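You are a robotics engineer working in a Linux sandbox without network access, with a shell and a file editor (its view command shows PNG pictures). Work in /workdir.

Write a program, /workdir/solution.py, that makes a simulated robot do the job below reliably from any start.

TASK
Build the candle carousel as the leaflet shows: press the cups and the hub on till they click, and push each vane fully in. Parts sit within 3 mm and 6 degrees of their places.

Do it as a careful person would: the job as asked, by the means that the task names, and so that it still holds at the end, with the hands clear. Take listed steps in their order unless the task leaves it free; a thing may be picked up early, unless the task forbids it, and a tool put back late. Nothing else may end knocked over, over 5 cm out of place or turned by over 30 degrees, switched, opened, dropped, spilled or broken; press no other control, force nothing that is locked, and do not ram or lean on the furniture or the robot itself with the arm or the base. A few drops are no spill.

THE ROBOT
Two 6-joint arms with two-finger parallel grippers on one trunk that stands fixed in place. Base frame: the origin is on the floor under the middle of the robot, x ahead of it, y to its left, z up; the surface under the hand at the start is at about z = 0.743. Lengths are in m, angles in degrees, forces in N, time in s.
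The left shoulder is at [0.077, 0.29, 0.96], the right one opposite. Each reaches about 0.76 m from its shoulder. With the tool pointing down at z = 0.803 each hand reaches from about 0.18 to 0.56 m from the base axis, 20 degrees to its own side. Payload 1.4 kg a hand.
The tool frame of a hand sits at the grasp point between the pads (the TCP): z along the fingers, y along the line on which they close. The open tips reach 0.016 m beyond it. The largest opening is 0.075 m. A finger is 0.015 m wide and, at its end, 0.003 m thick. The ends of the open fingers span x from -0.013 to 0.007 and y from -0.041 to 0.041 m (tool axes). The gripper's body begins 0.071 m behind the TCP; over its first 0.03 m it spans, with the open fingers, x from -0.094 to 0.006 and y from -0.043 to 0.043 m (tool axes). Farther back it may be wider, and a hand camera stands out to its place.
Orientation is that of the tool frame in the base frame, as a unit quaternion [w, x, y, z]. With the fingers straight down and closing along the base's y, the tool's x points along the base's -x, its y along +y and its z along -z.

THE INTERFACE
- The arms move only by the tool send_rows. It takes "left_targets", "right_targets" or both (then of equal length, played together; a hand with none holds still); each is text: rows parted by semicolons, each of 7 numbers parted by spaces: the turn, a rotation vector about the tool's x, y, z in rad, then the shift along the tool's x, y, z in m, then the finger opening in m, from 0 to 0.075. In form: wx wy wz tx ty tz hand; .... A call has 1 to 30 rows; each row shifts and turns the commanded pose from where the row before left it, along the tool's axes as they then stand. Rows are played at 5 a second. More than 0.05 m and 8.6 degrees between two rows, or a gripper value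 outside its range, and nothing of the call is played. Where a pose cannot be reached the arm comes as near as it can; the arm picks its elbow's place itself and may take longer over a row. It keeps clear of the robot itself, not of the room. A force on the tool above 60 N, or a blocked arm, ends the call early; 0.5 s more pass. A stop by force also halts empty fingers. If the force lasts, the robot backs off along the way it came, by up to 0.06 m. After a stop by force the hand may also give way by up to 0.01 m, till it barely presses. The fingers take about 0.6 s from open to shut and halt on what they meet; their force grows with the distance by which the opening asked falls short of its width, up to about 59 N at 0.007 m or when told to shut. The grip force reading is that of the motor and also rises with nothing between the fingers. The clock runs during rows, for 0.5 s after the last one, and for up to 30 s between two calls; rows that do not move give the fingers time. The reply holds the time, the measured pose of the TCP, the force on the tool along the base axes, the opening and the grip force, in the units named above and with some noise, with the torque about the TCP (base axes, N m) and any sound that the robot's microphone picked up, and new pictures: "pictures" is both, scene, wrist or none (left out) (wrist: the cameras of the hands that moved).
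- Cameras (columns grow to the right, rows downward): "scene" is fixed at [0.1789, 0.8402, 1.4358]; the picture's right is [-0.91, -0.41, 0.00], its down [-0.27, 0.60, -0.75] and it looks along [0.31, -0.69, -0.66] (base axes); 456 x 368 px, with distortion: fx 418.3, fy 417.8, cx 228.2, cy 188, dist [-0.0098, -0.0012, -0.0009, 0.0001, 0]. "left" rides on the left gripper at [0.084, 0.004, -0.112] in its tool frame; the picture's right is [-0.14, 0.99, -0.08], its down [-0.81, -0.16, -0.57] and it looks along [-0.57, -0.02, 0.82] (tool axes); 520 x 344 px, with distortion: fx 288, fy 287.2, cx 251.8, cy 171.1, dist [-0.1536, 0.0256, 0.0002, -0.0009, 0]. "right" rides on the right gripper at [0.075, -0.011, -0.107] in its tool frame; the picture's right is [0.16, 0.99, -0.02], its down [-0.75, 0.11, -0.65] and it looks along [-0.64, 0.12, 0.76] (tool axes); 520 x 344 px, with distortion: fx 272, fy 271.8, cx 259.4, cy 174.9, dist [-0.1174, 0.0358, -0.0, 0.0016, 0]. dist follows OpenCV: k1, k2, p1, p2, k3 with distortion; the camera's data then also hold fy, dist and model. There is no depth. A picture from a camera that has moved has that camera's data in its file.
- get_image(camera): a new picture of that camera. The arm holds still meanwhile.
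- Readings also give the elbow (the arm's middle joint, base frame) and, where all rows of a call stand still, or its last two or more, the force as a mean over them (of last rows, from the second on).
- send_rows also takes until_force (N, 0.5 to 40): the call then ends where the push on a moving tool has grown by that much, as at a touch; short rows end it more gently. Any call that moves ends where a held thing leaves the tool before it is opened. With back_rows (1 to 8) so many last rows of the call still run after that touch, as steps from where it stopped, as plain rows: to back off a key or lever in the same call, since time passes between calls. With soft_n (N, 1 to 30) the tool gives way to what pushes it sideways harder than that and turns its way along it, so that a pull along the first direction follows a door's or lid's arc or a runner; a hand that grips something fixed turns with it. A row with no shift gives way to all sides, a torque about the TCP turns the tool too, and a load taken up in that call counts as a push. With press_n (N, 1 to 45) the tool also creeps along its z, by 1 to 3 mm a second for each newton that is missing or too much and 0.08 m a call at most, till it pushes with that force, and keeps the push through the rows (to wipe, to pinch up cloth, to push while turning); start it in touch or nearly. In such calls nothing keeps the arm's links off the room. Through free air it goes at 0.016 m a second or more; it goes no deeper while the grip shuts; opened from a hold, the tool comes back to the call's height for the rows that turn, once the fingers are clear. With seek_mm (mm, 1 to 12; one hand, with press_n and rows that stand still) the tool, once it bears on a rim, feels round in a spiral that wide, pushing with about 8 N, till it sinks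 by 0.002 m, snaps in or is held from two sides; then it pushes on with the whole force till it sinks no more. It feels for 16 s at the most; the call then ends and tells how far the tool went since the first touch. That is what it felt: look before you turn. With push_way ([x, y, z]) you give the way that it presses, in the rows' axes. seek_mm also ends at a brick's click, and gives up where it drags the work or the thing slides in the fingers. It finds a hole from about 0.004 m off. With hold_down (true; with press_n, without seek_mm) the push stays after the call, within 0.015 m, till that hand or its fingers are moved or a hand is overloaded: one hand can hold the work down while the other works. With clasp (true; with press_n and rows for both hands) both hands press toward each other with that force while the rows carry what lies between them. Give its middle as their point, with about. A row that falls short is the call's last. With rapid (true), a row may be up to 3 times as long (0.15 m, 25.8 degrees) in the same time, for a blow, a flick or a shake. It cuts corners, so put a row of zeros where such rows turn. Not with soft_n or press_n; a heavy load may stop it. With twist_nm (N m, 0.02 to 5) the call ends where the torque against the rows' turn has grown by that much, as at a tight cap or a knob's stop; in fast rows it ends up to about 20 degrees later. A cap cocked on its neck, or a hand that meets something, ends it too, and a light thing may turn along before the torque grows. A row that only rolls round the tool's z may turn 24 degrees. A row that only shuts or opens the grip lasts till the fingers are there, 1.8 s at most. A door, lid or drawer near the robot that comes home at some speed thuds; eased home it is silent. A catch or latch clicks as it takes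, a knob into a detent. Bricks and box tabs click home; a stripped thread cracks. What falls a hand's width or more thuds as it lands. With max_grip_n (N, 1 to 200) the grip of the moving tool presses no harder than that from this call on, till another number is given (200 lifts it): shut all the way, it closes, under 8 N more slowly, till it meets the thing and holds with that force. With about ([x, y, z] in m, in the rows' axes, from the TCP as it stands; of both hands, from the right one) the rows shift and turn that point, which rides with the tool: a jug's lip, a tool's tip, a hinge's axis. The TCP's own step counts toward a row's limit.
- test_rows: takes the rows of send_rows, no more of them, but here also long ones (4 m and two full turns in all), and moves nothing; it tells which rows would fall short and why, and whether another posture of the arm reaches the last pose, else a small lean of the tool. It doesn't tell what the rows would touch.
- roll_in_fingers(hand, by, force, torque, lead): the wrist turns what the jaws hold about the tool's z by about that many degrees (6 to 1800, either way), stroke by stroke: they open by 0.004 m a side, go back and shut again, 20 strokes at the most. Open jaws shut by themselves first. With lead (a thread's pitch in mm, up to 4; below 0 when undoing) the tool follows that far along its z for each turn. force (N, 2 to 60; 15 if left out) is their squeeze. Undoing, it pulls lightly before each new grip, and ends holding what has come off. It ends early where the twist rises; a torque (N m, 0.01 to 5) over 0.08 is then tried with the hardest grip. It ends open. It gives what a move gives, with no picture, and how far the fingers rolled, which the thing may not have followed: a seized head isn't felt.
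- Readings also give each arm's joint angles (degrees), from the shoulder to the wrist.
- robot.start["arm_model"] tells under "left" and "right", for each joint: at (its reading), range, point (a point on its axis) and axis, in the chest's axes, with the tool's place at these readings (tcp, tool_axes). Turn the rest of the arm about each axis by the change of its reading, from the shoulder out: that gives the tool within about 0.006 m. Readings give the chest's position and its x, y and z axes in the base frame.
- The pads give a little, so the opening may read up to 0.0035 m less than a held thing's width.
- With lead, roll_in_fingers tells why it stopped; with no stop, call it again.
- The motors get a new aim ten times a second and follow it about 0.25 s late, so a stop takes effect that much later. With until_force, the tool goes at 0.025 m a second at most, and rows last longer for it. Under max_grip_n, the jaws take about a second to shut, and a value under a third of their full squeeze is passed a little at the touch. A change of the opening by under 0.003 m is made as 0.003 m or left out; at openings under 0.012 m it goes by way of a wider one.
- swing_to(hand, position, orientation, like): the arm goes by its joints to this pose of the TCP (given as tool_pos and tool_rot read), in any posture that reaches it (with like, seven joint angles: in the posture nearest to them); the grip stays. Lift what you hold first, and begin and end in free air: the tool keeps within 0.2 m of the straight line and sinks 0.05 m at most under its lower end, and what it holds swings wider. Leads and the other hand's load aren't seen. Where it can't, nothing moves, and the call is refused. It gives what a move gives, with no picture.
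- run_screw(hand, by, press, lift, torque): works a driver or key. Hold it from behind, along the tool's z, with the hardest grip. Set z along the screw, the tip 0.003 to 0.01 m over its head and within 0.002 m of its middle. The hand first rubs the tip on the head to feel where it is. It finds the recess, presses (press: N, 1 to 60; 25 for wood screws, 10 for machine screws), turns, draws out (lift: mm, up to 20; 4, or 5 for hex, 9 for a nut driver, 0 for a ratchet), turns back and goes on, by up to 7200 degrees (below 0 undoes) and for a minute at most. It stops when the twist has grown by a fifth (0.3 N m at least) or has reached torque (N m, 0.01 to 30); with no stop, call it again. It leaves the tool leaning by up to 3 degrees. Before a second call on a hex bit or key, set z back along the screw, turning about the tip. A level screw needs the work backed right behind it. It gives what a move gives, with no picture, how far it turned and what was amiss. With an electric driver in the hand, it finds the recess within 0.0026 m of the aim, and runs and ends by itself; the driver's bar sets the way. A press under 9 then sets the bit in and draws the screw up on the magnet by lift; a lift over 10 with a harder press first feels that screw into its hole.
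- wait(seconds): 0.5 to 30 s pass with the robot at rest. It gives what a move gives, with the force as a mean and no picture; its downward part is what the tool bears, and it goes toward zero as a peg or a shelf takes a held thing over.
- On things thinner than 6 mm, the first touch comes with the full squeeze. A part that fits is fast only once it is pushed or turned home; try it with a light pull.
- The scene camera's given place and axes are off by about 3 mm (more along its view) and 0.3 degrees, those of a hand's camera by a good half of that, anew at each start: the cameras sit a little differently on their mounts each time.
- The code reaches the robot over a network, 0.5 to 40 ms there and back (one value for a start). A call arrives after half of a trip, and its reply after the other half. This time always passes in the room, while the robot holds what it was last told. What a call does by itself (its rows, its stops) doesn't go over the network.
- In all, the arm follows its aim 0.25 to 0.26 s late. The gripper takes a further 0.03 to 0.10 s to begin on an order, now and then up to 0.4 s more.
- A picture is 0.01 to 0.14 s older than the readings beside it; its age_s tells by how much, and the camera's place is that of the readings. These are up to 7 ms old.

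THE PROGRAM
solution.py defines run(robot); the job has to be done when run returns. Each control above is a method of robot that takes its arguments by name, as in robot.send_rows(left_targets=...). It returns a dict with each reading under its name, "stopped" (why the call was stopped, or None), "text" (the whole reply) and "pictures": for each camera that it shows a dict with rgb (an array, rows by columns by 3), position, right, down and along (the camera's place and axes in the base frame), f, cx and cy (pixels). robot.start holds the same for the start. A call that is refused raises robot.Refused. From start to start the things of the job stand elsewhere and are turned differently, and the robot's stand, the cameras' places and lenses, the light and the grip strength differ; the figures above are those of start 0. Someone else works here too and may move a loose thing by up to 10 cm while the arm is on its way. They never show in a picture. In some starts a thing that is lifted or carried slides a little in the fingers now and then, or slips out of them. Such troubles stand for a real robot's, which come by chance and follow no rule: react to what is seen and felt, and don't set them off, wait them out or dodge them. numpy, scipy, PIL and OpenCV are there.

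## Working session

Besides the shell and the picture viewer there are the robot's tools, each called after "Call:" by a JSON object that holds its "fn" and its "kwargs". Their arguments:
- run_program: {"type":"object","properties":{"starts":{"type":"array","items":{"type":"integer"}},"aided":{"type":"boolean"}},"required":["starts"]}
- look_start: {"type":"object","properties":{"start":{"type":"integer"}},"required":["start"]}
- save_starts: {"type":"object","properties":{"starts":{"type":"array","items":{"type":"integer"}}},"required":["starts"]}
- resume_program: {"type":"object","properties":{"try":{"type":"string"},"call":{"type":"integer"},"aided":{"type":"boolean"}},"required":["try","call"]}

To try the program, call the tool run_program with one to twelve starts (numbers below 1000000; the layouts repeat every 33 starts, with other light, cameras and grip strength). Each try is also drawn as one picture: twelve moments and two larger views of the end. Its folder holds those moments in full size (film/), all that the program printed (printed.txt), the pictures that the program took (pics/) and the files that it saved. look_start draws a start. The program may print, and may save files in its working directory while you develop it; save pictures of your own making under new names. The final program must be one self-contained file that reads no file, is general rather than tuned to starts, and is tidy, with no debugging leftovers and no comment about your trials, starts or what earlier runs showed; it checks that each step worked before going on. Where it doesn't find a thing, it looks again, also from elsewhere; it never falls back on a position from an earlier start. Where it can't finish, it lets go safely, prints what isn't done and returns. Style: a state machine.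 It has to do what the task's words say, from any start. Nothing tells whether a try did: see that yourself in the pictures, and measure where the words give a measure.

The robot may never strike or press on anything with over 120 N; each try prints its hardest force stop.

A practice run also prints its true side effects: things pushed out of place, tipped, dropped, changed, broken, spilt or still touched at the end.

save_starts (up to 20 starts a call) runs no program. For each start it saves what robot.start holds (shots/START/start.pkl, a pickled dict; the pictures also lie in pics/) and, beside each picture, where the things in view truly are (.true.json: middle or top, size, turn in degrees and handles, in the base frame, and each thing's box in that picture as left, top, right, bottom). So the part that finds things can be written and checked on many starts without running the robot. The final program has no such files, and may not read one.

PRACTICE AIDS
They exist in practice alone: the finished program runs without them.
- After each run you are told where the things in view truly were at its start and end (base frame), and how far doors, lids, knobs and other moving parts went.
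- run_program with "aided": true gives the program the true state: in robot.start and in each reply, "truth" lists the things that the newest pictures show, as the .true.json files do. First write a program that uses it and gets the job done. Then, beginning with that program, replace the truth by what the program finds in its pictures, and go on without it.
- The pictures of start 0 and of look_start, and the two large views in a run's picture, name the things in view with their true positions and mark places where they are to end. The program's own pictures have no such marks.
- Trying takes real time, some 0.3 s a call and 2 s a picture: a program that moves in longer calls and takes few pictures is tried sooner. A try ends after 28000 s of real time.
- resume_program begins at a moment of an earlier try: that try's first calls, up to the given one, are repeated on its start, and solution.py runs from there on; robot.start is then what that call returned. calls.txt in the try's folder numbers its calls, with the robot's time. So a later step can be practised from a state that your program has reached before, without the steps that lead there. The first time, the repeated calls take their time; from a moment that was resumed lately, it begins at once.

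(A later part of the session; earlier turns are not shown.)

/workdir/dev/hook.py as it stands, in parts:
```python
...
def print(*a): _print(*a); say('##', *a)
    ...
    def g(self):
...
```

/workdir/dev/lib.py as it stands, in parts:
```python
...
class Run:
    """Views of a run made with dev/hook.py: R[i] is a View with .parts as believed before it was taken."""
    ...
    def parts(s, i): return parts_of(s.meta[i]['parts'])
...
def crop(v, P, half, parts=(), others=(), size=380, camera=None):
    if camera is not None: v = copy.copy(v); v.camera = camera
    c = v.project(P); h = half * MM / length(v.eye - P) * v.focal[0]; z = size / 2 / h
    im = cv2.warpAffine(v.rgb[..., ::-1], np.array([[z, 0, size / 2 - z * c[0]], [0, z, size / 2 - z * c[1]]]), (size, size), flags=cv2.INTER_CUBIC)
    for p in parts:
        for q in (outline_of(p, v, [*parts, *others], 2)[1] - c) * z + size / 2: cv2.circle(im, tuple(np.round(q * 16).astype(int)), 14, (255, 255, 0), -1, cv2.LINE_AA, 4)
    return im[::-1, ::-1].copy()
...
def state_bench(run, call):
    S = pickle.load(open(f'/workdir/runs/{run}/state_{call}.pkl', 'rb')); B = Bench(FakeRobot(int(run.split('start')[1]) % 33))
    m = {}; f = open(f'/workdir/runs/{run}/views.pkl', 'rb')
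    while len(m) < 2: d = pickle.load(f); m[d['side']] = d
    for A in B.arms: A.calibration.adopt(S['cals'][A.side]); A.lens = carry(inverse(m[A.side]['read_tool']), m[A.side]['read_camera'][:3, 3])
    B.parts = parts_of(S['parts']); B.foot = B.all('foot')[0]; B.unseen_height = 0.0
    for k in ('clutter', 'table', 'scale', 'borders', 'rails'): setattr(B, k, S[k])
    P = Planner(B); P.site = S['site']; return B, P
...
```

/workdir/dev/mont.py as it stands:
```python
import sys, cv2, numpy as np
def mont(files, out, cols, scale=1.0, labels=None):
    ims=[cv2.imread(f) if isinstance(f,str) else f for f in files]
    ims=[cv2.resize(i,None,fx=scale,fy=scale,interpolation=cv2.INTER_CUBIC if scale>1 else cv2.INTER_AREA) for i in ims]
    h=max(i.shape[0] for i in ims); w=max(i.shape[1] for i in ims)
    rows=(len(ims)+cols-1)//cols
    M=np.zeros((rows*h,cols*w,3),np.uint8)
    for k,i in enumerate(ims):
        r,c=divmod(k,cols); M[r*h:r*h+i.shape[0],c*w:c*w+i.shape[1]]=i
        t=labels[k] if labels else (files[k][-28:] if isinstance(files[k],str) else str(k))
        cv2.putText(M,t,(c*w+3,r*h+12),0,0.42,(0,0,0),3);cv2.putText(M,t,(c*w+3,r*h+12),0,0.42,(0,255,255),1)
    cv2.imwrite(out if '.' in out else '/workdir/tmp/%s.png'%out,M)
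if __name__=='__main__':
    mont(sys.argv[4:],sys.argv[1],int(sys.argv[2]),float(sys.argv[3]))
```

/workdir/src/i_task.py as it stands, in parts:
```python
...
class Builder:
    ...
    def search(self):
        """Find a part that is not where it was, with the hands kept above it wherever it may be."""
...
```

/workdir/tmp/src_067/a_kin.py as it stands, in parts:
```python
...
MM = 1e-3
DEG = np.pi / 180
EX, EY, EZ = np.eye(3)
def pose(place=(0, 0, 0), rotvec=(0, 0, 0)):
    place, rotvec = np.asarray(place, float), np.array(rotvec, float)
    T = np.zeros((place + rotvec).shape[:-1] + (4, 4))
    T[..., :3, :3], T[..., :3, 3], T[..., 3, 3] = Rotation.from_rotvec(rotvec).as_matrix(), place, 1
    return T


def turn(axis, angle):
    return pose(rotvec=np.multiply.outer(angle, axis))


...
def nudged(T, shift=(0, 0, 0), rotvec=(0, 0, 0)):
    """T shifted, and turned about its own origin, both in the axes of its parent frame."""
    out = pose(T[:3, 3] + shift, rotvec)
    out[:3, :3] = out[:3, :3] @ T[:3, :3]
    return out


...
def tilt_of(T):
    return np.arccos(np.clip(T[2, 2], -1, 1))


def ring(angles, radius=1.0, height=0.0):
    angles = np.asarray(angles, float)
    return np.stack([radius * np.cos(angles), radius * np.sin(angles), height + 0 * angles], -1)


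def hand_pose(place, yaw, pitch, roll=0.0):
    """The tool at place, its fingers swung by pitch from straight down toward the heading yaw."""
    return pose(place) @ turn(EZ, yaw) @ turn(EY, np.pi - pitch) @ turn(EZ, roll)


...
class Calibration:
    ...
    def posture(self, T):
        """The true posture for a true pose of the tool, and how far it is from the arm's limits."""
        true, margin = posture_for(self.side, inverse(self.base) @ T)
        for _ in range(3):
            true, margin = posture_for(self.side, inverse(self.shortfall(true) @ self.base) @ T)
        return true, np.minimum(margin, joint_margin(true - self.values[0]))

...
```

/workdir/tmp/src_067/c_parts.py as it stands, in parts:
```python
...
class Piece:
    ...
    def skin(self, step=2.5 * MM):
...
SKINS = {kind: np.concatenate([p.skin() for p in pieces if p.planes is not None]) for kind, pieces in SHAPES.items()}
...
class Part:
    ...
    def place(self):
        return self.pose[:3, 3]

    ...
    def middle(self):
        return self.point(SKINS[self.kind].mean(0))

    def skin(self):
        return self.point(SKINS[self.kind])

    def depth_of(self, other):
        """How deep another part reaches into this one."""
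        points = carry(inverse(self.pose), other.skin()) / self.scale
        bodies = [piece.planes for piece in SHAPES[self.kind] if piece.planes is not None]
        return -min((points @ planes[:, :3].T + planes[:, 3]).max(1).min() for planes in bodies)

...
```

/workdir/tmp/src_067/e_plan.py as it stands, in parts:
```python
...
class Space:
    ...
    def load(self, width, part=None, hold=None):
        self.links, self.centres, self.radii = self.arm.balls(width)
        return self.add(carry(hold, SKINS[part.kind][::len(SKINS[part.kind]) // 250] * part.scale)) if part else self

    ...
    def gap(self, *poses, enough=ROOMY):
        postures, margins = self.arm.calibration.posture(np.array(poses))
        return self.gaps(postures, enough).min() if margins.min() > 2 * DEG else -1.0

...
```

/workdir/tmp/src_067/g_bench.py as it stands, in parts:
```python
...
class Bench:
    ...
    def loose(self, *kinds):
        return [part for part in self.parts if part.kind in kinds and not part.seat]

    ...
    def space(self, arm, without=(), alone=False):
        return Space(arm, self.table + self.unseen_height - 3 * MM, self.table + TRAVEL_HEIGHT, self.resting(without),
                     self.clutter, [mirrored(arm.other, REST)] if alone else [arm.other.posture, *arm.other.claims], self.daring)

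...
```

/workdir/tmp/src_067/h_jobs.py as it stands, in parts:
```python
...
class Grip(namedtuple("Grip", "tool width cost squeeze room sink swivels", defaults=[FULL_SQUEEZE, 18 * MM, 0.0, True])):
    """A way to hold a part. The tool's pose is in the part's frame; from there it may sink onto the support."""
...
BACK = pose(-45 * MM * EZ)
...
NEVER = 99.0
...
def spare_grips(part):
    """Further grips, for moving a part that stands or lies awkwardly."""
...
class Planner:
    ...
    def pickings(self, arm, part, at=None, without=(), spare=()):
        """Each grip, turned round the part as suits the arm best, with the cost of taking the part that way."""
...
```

View /workdir/tmp/a.png

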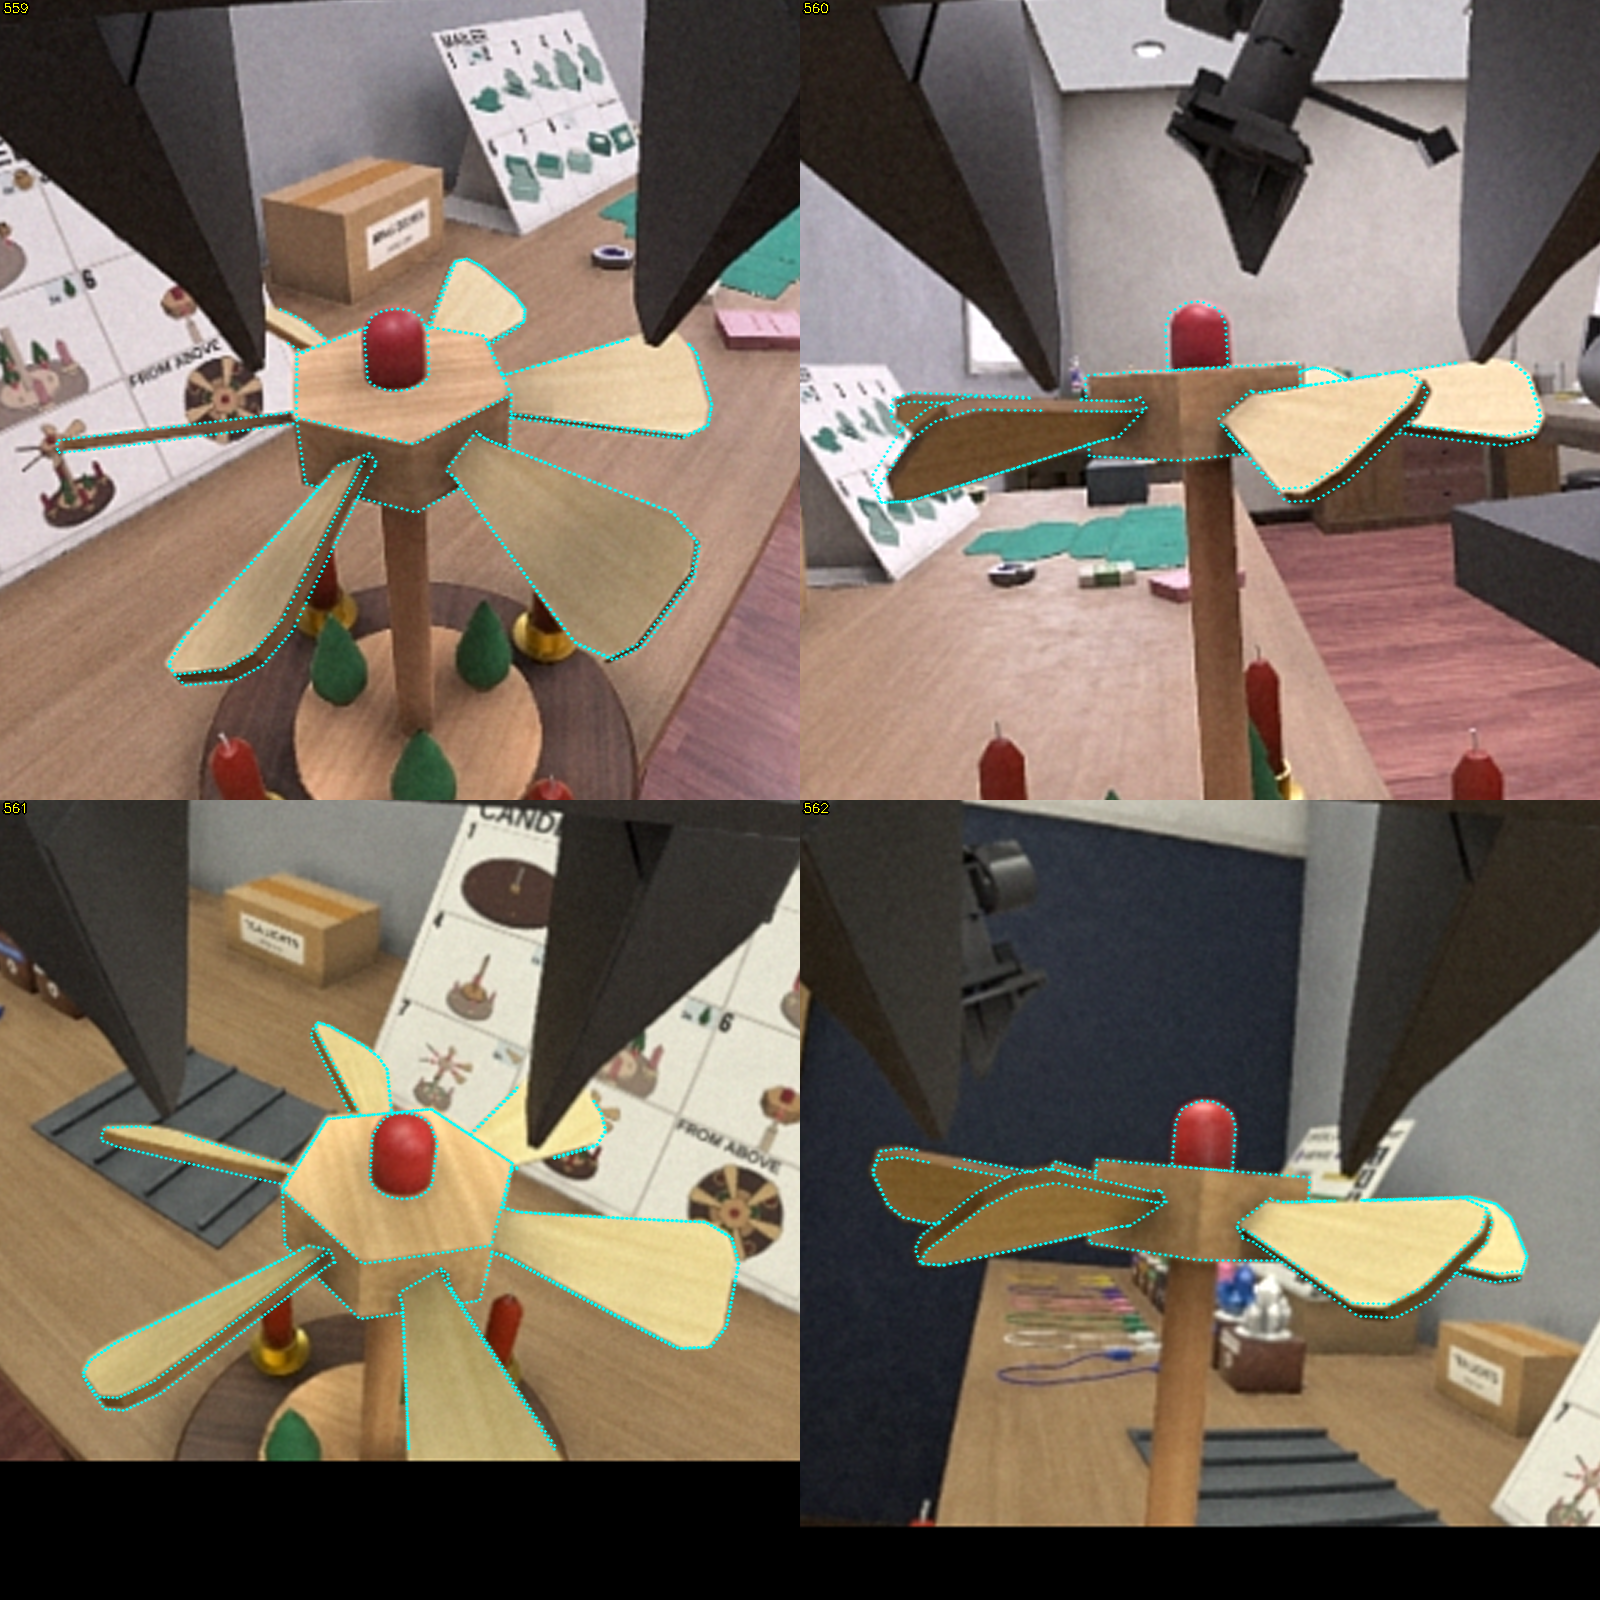

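```bash
cd /workdir/dev; export OMP_NUM_THREADS=1; cat pj.py; ls ../runs/067_start139/state_1*; cat > _t.py <<'E'
from lib import *
R = Run('067_start139'); P = R.parts(239); p = min((p for p in P if p.kind == 'vane'), key=lambda p: p.place[1])
print(p.pose, tilt_of(p.pose) / DEG, R.S['table'], [q.place for q in P if q.kind in ('foot', 'candle')])
ids = [233, 234, 235, 236, 237, 238]
mont([crop(R[i], p.middle(), 110, [p], P, 500) for i in ids], 'a', 3, 1, ['%d' % i for i in ids])
E
python _t.py
```

```text
from lib import *
import re
def tell(j):
    T=j.part.pose@j.grip.tool; G=j.goal.pose if j.manner=='carry' else j.goal[1] if j.manner=='rake' else j.goal
    return '%s %s %s %s -> %s tilt %.0f pitch %.0f cost %.1f width %.0f'%(j.manner,j.arm.side,j.part.kind,(j.part.place*1000).round(),(G[:3,3]*1000).round(),tilt_of(G)/DEG,np.arccos(-T[2,2])/DEG,j.grip.cost,j.grip.width*1000)
def plan(B,P,kind):
    for A in B.arms: B.rest(A)
    for _ in range(6):
        t=time.time(); j=B.dare(P.next_job,kind)
        print('   ',j and tell(j),'daring',B.daring,'%.0fs'%(time.time()-t),flush=True)
        if not j or j.manner=='carry' and j.goal.base: break
        j.part.pose=j.goal.pose if j.manner=='carry' else j.goal[1] if j.manner=='rake' else j.goal; j.part.shifts+=j.manner=='carry'
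if __name__=='__main__':
  for run,pat in zip(sys.argv[1::2],sys.argv[2::2]):
    l=[l for l in open(f'/workdir/runs/{run}/dev.txt') if 'JOB' in l and pat in l.split('->')[0]][0]; c=int(re.search(r' c(\d+)',l)[1])
    B,P=state_bench(run,c); print(run,c); plan(B,P,B.next_kind())
../runs/067_start139/state_1026.pkl
../runs/067_start139/state_1103.pkl
../runs/067_start139/state_1174.pkl
../runs/067_start139/state_120.pkl
../runs/067_start139/state_1202.pkl
../runs/067_start139/state_1273.pkl
../runs/067_start139/state_1300.pkl
../runs/067_start139/state_1381.pkl
../runs/067_start139/state_1409.pkl
../runs/067_start139/state_1495.pkl
../runs/067_start139/state_150.pkl
../runs/067_start139/state_1517.pkl
../runs/067_start139/state_1539.pkl
../runs/067_start139/state_1562.pkl
../runs/067_start139/state_1584.pkl
../runs/067_start139/state_1606.pkl
../runs/067_start139/state_1630.pkl
../runs/067_start139/state_1652.pkl
../runs/067_start139/state_1674.pkl
../runs/067_start139/state_1697.pkl
../runs/067_start139/state_1719.pkl
../runs/067_start139/state_1741.pkl
[[-0.6   0.75 -0.26  0.29]
 [-0.74 -0.65 -0.16 -0.07]
 [-0.29  0.1   0.95  0.76]
 [ 0.    0.    0.    1.  ]] 17.74340775477567 0.73416295906592 [array([ 0.36, -0.05,  0.73]), array([ 0.44, -0.06,  0.76]), array([ 0.27, -0.05,  0.76]), array([ 0.35, -0.14,  0.76]), array([0.36, 0.03, 0.76])]
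```

View /workdir/tmp/a.png

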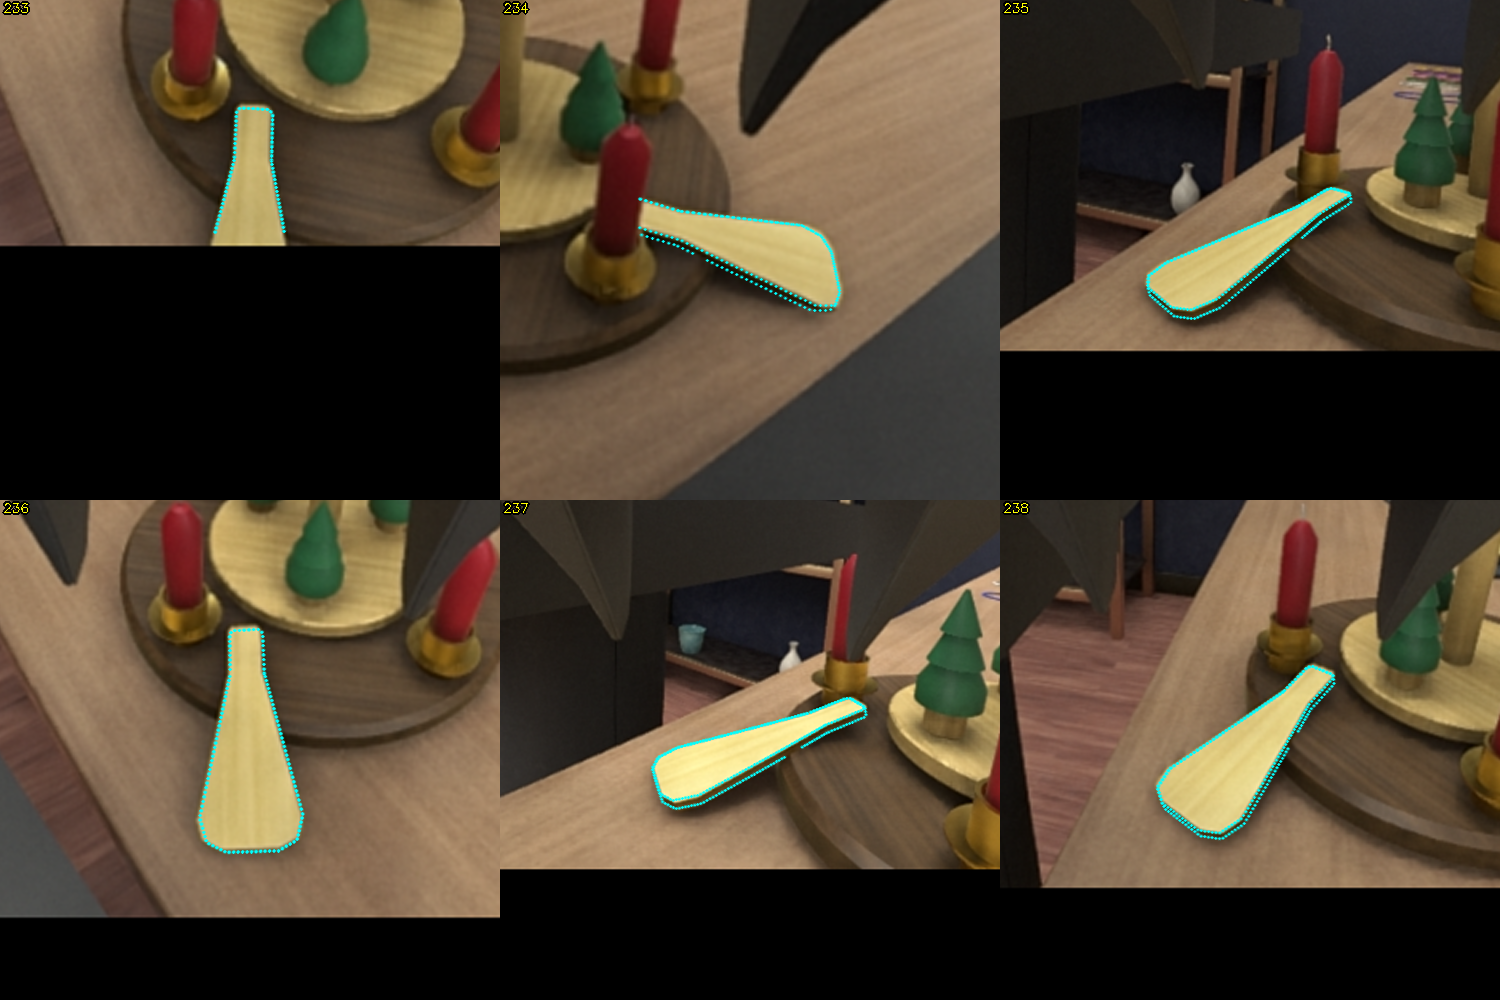

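```bash
cd /workdir/dev; export OMP_NUM_THREADS=1; cat ../src/e_plan.py; cat > _t.py <<'E'
from pj import *
for c in (1026, 1495):
    B, P = state_bench('067_start139', c); v = min(B.loose('vane'), key=lambda p: p.place[1])
    for A in B.arms:
        G = P.pickings(A, v, spare=spare_grips(v)); sp = B.space(A, [v], True)
        print(c, A.side, 'cost', np.array([g.cost for g in G]).round(0))
        print('  margin', np.array([A.calibration.posture(v.pose @ g.tool)[1] / DEG for g in G]).round(0))
        print('  gap', np.array([sp.load(g.opening).gap(v.pose @ g.tool) * 1000 for g in G]).round(0))
        if A.side == 'right' and c == 1026: print((A.calibration.posture(np.array([v.pose @ g.tool for g in G[:14:3]]))[0] / DEG).round())
E
python _t.py
```

```text
# ---------------------------------------------------------------------------
# Finding free ways for an arm.
# ---------------------------------------------------------------------------

BODY_SECTIONS = [((-1, -1), (0.125, 0.95)), ((-1, 0.74), (0.175, 0.86))]
ARM_GAP = 22 * MM
ROOMY = 25 * MM


class NoWay(Setback):
    """An arm found no free way, and has not moved."""


class Space:
    """The room that one arm has, with given finger width and load, among things and the other arm.

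    Where there is no other way, all gaps may be counted as wider by a little, the daring.
    """

    def __init__(self, arm, floor, cruise, parts, clutter, other_postures, daring):
        self.arm, self.floor, self.cruise, self.parts, self.daring = arm, floor, cruise, parts, daring
        things = np.concatenate([clutter] + [part.skin() for part in parts])
        voxels = np.floor(things / (7 * MM)) @ (1, 1e3, 1e6)
        self.fine, self.coarse = (cKDTree(cloud, balanced_tree=False) for cloud in (things, things[np.unique(voxels, return_index=True)[1]]))
        centres, radii = map(np.concatenate, zip(*map(arm.other.balls_at, other_postures)))
        self.other = [(cKDTree(centres[radii == radius]), radius + ARM_GAP) for radius in set(radii)]
        self.other_box = centres.min(0) - 0.13, centres.max(0) + 0.13
        self.load(max(arm.width, arm.opening), arm.held, arm.hold)

    def load(self, width, part=None, hold=None):
        self.links, self.centres, self.radii = self.arm.balls(width)
        return self.add(carry(hold, SKINS[part.kind][::len(SKINS[part.kind]) // 250] * part.scale)) if part else self

    def add(self, points):
        """Let further points ride with the tool."""
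        self.links, self.radii = np.r_[self.links, [6] * len(points)], np.r_[self.radii, [0] * len(points)]
        self.centres = np.r_[self.centres, points]
        return self

    def _spread(self, postures):
        """Where the balls are, and how far their centres are from the robot's trunk and the arm's own upper half."""
        links = self.arm.calibration.frames(postures)
        centres = np.empty((len(links), len(self.links), 3))
        for link in np.unique(self.links):
            mine = self.links == link
            centres[:, mine] = self.centres[mine] @ links[:, link, :3, :3].transpose(0, 2, 1) + links[:, None, link, :3, 3]
        upper = (centres - links[:, None, 1, :3, 3]) @ links[:, 1, :3, :3]
        upper[..., 2] -= np.clip(upper[..., 2], 0, LINKS[1, 2])
        own = [length(upper) - 55 * MM] + [length(centres[..., ::2] - centres[..., ::2].clip(*box)) for box in BODY_SECTIONS]
        return centres, np.where(self.links == 6, np.min(own, 0), np.inf)

    def allows(self, aims):
        """Whether the motors may be aimed at these postures."""
        return joint_margin(aims).min() > 0 and (self._spread(aims)[1] > self.radii).all()

    def gaps(self, postures, enough=ROOMY):
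        """How far the arm is from touching anything in each posture, as far as that is less than enough."""
        centres, own = self._spread(postures)
        gaps = np.minimum(centres[..., 2] - self.floor, own)
        thin, close = np.broadcast_to(self.radii < 5 * MM, gaps.shape), (centres == centres.clip(*self.other_box)).all(2)
        checks = [(self.fine, 0, thin, MM), (self.coarse, MM, ~thin, 0.04)] + [(*cloud, close, 0.04) for cloud in self.other]
        for tree, extra, chosen, largest in checks:
            if chosen.any():
                gaps[chosen] = np.minimum(gaps[chosen], tree.query(centres[chosen], distance_upper_bound=enough + extra + largest)[0] - extra)
        return np.minimum((gaps - self.radii).min(1) + self.daring, enough)

    def gap(self, *poses, enough=ROOMY):
        postures, margins = self.arm.calibration.posture(np.array(poses))
        return self.gaps(postures, enough).min() if margins.min() > 2 * DEG else -1.0

    def hidden(self, points, tool):
        """The share of the points that parts hide from the hand's camera."""
        return np.any([part.hides(points, carry(tool, self.arm.lens)) for part in self.parts], 0).mean()

    def lowness(self, postures):
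        """How far the hand or its load is below the height at which it should travel."""
        tools, mine = self.arm.calibration.frames(postures)[:, 6, 2], self.links == 6
        return np.maximum(self.cruise - tools[:, 3] - (tools[:, :3] @ self.centres[mine].T - self.radii[mine]).min(1), 0)

    def above(self, tool, height):
        """A pose of the tool that is up to this much higher, with a free straight way to it."""
        inward, need = unit((shoulder(self.arm.side) - tool[:3, 3]) * (1, 1, 0)), min(self.gap(tool) - MM, 5 * MM)
        for share, back in itertools.product((1, 0.6, 0.3), (0, 0.4, 0.8)):
            higher = nudged(tool, share * height * (EZ + back * inward))
            if self.arm.reaches(higher) and self.gap(*line(tool, higher, 0.012)[1:]) > need:
                return higher
        return tool

    def route(self, start, goal):
        """Postures, one a row, that lead from start to goal; near both, the way may be as narrow and low as it is there."""
        def distance(a, b):
            return length((a - b) * (0.45, 0.45, 0.35, 0.22, 0.17, 0.12))

        def steps(a, b, stride):
            return np.linspace(a, b, int(distance(a, b) / stride) + 2)[1:]

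        def free(a, b):
            postures = steps(a, b, 0.015)
            away = np.c_[distance(postures, start), distance(postures, goal)]
            need = np.minimum((end_gaps + 0.12 * care * away).min(1), ROOMY * care) - 2 * MM
            batches = np.array_split(random.permutation(len(postures)), len(postures) // 8 + 1)
            return ((self.lowness(postures) < np.maximum(end_lows - (care - 0.6) * away, 0).max(1) + 0.02).all()
                    and all((self.gaps(postures[batch]) > need[batch]).all() for batch in batches))

        end_gaps, end_lows, care = self.gaps([start, goal]), self.lowness([start, goal]), 1.0
        random = np.random.default_rng(0)
        trees, way = [[[start]], [[goal]]], [start, goal] if free(start, goal) else None
        for n in range(0 if way else 1500):
            care = max(1 - n / 1000, 0.35)
            mine, theirs = trees[n % 2], trees[1 - n % 2]
            lure = start + (goal - start) * random.random()
            lure[1:3] += ((-10 * DEG, 0) - lure[1:3]) * random.random()
            lure = np.clip(lure + random.normal(0, min(5 + n / 10, 30) * DEG, 6), JOINT_LOW + 8 * DEG, JOINT_HIGH - 8 * DEG)
            branch = mine[distance(np.array([branch[-1] for branch in mine]), lure).argmin()]
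            via = steps(branch[-1], lure, random.uniform(0.03, 0.2))[0]
            if abs(via[1:4].sum() - 60 * DEG) < 90 * DEG and via[2] > -60 * DEG and free(branch[-1], via):
                mine.append(branch + [via])
                rest = theirs[distance(np.array([branch[-1] for branch in theirs]), via).argmin()]
                if free(via, rest[-1]):
                    way = (mine[-1] + rest[::-1])[::-1 if n % 2 else 1]
                    break
        if way is None:
            raise NoWay(f"no free way for the {self.arm.side} arm")
        for i in range(len(way) - 2, 0, -1):
            if free(way[i - 1], way[i + 1]):
                del way[i]
        return np.concatenate([steps(a, b, 0.03) for a, b in zip(way, way[1:])])
1026 left cost [99. 99. 99. 99. 99. 99. 99. 99. 99. 99. 99. 99. 99. 99. 99. 99. 99. 99. 99. 99. 99. 99. 99. 99. 99. 99. 99. 99. 99. 99. 99. 99.]
  margin [  7.   3.  -1.  -5. -10. -17. -25. -14.  -5.   5.  16.  25.  30.  33.   6.  16.  25.  32.  35.  38.  41.  43.  40.  15.  11.   8.   3.  -2.  -8. -15. -25. -39.]
  gap [   -7.   -18. -1000. -1000. -1000. -1000. -1000. -1000. -1000.   -32.   -20.   -20.   -14.   -14.   -14.   -14.   -14.    -9.    -3.     5.     0.   -19.   -37.   -36.   -10.    -6.   -16. -1000.
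 -1000. -1000. -1000. -1000.]
1026 right cost [99. 99. 99. 99. 99. 99. 99. 99. 99. 99. 99. 99. 99. 99. 99. 99. 99. 99. 99. 99. 99. 99. 99. 99. 99. 99. 99. 99. 99. 99. 99. 99.]
  margin [ 38.  29.  20.  12.   4.  -4. -11. -52. -54. -55. -57. -58. -59. -61. -55. -56. -57. -59. -60. -61. -61. -63. -62.  52.  47.  38.  28.  20.  12.   4.  -2. -17.]
  gap [  -21.   -15.   -20.   -20.   -20. -1000. -1000. -1000. -1000. -1000. -1000. -1000. -1000. -1000. -1000. -1000. -1000. -1000. -1000. -1000. -1000. -1000. -1000.   -20.   -24.   -22.    -8.   -12.
   -16.   -18. -1000. -1000.]
[[ 47.  26.  42.  23.  -5.  -3.]
 [ 46.  11.  68. -12.  -3.  -5.]
 [ 43.  29.  90. -77.   1.  -7.]
 [ 44.  12.  81. -18.  -3. 173.]
 [ 46.  16.  56.  26.  -5. 177.]]
1495 left cost [99. 99. 99. 99. 99. 99. 99. 99. 99. 99. 99. 99. 99. 99. 99. 99. 99. 99. 99. 99. 99. 99. 99. 99. 99. 99. 99. 99. 99. 99. 99. 99.]
  margin [  7.   3.  -1.  -5. -10. -17. -25. -14.  -5.   5.  16.  25.  30.  33.   6.  16.  25.  32.  35.  38.  41.  43.  40.  15.  11.   8.   3.  -2.  -8. -15. -25. -39.]
  gap [  -34.   -18. -1000. -1000. -1000. -1000. -1000. -1000. -1000.   -32.   -20.   -20.   -14.   -14.   -14.   -14.   -14.    -9.   -10.   -25.   -30.   -29.   -37.   -39.   -36.   -38.   -26. -1000.
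 -1000. -1000. -1000. -1000.]
1495 right cost [99. 99. 99. 99. 99. 99. 99. 99. 99. 99. 99. 99. 99. 99. 99. 99. 99. 99. 99. 99. 99. 99. 99. 99. 99. 99. 99. 99. 99. 99. 99. 99.]
  margin [ 38.  29.  20.  12.   4.  -4. -11. -52. -54. -55. -57. -58. -59. -61. -55. -56. -57. -59. -60. -61. -61. -63. -62.  52.  47.  38.  28.  20.  12.   4.  -2. -17.]
  gap [  -38.   -35.   -25.   -20.   -20. -1000. -1000. -1000. -1000. -1000. -1000. -1000. -1000. -1000. -1000. -1000. -1000. -1000. -1000. -1000. -1000. -1000. -1000.   -29.   -30.   -28.   -28.   -13.
   -16.   -18. -1000. -1000.]
```

```bash
cd /workdir/dev; export OMP_NUM_THREADS=1; cat > fv.py <<'E'
from pj import *
def fallen(B, rng, cls):
    k, f = B.scale, B.foot
    while True:
        a = rng.normal(180, 55) * DEG; h = rng.uniform(0, 360) * DEG; mid = pose(-SKINS['vane'].mean(0) * k)
        if cls == 'A': T = pose(f.place + ring(a, rng.uniform(0.12, 0.2), 2 * MM), EZ * h) @ mid
        elif cls == 'B':
            h = a + rng.uniform(-45, 45) * DEG; up = rng.uniform(50, 85) * MM; tilt = np.arcsin(0.018 * k / up); flip = rng.random() < 0.35
            T = pose(f.place + ring(a, 0.11 * k, 0.02 * k), EZ * h) @ turn(EY, tilt) @ (pose(up * EX, EZ * np.pi) if flip else pose((up - 0.1 * k) * EX))
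        v = Part('vane', T, k)
        if max(v.depth_of(p) for p in B.parts) < 2 * MM and v.skin()[:, 0].min() > 0.17 and v.middle()[0] > 0.2 and cKDTree(B.clutter).query(v.skin()[::9])[0].min() > 6 * MM: return v
if __name__ == '__main__':
    rng = np.random.default_rng(1); import collections; C = collections.Counter()
    for run in sys.argv[1:]:
        L = [int(re.search(r' c(\d+)', l)[1]) for l in open(f'/workdir/runs/{run}/dev.txt') if 'JOB carry' in l and 'vane' in l]
        for stage, c in (('first', L[0]), ('last', L[-1])):
            B, P = state_bench(run, c); B.daring = 4.5 * MM
            for cls in 'AB':
                for _ in range(8):
                    v = fallen(B, rng, cls); B.parts.append(v)
                    ok = any(min(g.cost for g in P.pickings(A, v, spare=spare_grips(v))) < NEVER for A in B.arms)
                    B.parts.remove(v); C[stage, cls, ok] += 1
    print(sorted(C.items()))
E
(timeout 500 python fv.py 067_start1{27,29,30,36,39} & timeout 500 python fv.py 067_start1{40,41,42,43,45}; wait)
```

```text
[(('first', 'A', False), 2), (('first', 'A', True), 38), (('first', 'B', True), 40), (('last', 'A', False), 3), (('last', 'A', True), 37), (('last', 'B', False), 1), (('last', 'B', True), 39)]
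[(('first', 'A', False), 1), (('first', 'A', True), 39), (('first', 'B', False), 3), (('first', 'B', True), 37), (('last', 'A', False), 7), (('last', 'A', True), 33), (('last', 'B', False), 8), (('last', 'B', True), 32)]
```

```bash
cd /workdir/dev; export OMP_NUM_THREADS=1; cat > _t.py <<'E'
from pj import *
def more(scale, yaw, along, width, leans, twists):
    return [Grip(hand_pose(np.array((along * scale, 0, 3 + 3 * abs(lean))) * MM, yaw + tw, lean) @ pose(np.array((-2.5 - 4 * lean, 0, -16)) * MM), width * scale * MM, 0, room=9 * MM, sink=8 * MM) for lean in leans * DEG for tw in twists * DEG]
leans, tw = np.arange(-48, 65, 4), np.array([-8, 0, 8])
for c in (1026, 1495):
    B, P = state_bench('067_start139', c); v = min(B.loose('vane'), key=lambda p: p.place[1])
    for A in B.arms:
        sp = B.space(A, [v], True)
        for yaw in (0, np.pi):
            for along, width in ((86, 43.5), (12, 16)):
                G = more(v.scale, yaw, along, width, leans, tw); out = []
                for g, (l, t) in zip(G, itertools.product(leans, tw)):
                    T = v.pose @ g.tool; sp.load(g.opening); gs = [sp.gap(x) * 1000 for x in (T, T @ BACK, nudged(T, 0.02 * EZ))]
                    out.append((round(gs[0]), round(gs[1]), round(gs[2]), int(l), int(t)))
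                print(c, A.side, round(yaw), along, sorted(out, key=lambda o: -min(o[:3]))[:3], max(out))
E
python _t.py
```

```text
1026 left 0 86 [(-4, -4, 1, 52, 8), (-5, 3, 0, 48, 0), (-8, 10, 0, 48, 8)] (0, -19, 3, 56, 8)
1026 left 0 12 [(7, 5, 9, 24, 8), (4, 9, 10, 20, 8), (1, 4, 3, 16, 8)] (7, 5, 9, 24, 8)
1026 left 3 86 [(-6, 14, 5, -16, -8), (-7, 13, 6, -16, 0), (-10, -6, -6, -28, 8)] (-6, 14, 5, -16, -8)
1026 left 3 12 [(-6, -3, -5, 0, 0), (-8, 4, -7, -8, 8), (-8, -1, -8, -4, 0)] (-6, -3, -5, 0, 0)
1026 right 0 86 [(-1000, -1000, -1000, -48, -8), (-1000, -1000, -1000, -48, 0), (-1000, -1000, -1000, -48, 8)] (-1000, -1000, -1000, 64, 8)
1026 right 0 12 [(-1000, -1000, -1000, -48, -8), (-1000, -1000, -1000, -48, 0), (-1000, -1000, -1000, -48, 8)] (-1000, -1000, -1000, 64, 8)
1026 right 3 86 [(-7, 1, -5, -12, 8), (-10, -1, -8, -28, 8), (-8, -1, -10, -16, 8)] (-7, 1, -5, -12, 8)
1026 right 3 12 [(1, 4, 4, 12, 8), (0, 0, 0, -32, 8), (0, 0, -2, -28, 8)] (1, 4, 4, 12, 8)
1495 left 0 86 [(-14, 0, -14, 20, 8), (-14, 0, -13, 24, -8), (-14, 0, -14, 24, 0)] (-14, 1, -3, 36, 0)
1495 left 0 12 [(-4, -9, -4, 8, 8), (-9, -9, 1, 16, 8), (-1, -10, -1, 12, 8)] (-1, -10, -1, 12, 8)
1495 left 3 86 [(-18, -3, -13, -8, -8), (-18, 1, -11, -8, 0), (-20, -11, -6, -4, -8)] (-18, 1, -11, -8, 0)
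1495 left 3 12 [(-20, -4, -20, 12, -8), (-20, -12, -20, 16, -8), (-27, -5, -18, 8, -8)] (-14, -40, -34, -48, 8)
1495 right 0 86 [(-1000, -1000, -1000, -48, -8), (-1000, -1000, -1000, -48, 0), (-1000, -1000, -1000, -48, 8)] (-1000, -1000, -1000, 64, 8)
1495 right 0 12 [(-1000, -1000, -1000, -48, -8), (-1000, -1000, -1000, -48, 0), (-1000, -1000, -1000, -48, 8)] (-1000, -1000, -1000, 64, 8)
1495 right 3 86 [(-20, -12, -13, 0, -8), (-20, -19, -20, 4, -8), (-20, -8, -20, 4, 0)] (-18, -23, -25, -36, 8)
1495 right 3 12 [(-10, -7, -1, -44, 8), (-7, -10, -1, -40, 8), (-3, -10, -1, -36, 8)] (0, -11, 0, -28, 8)
```

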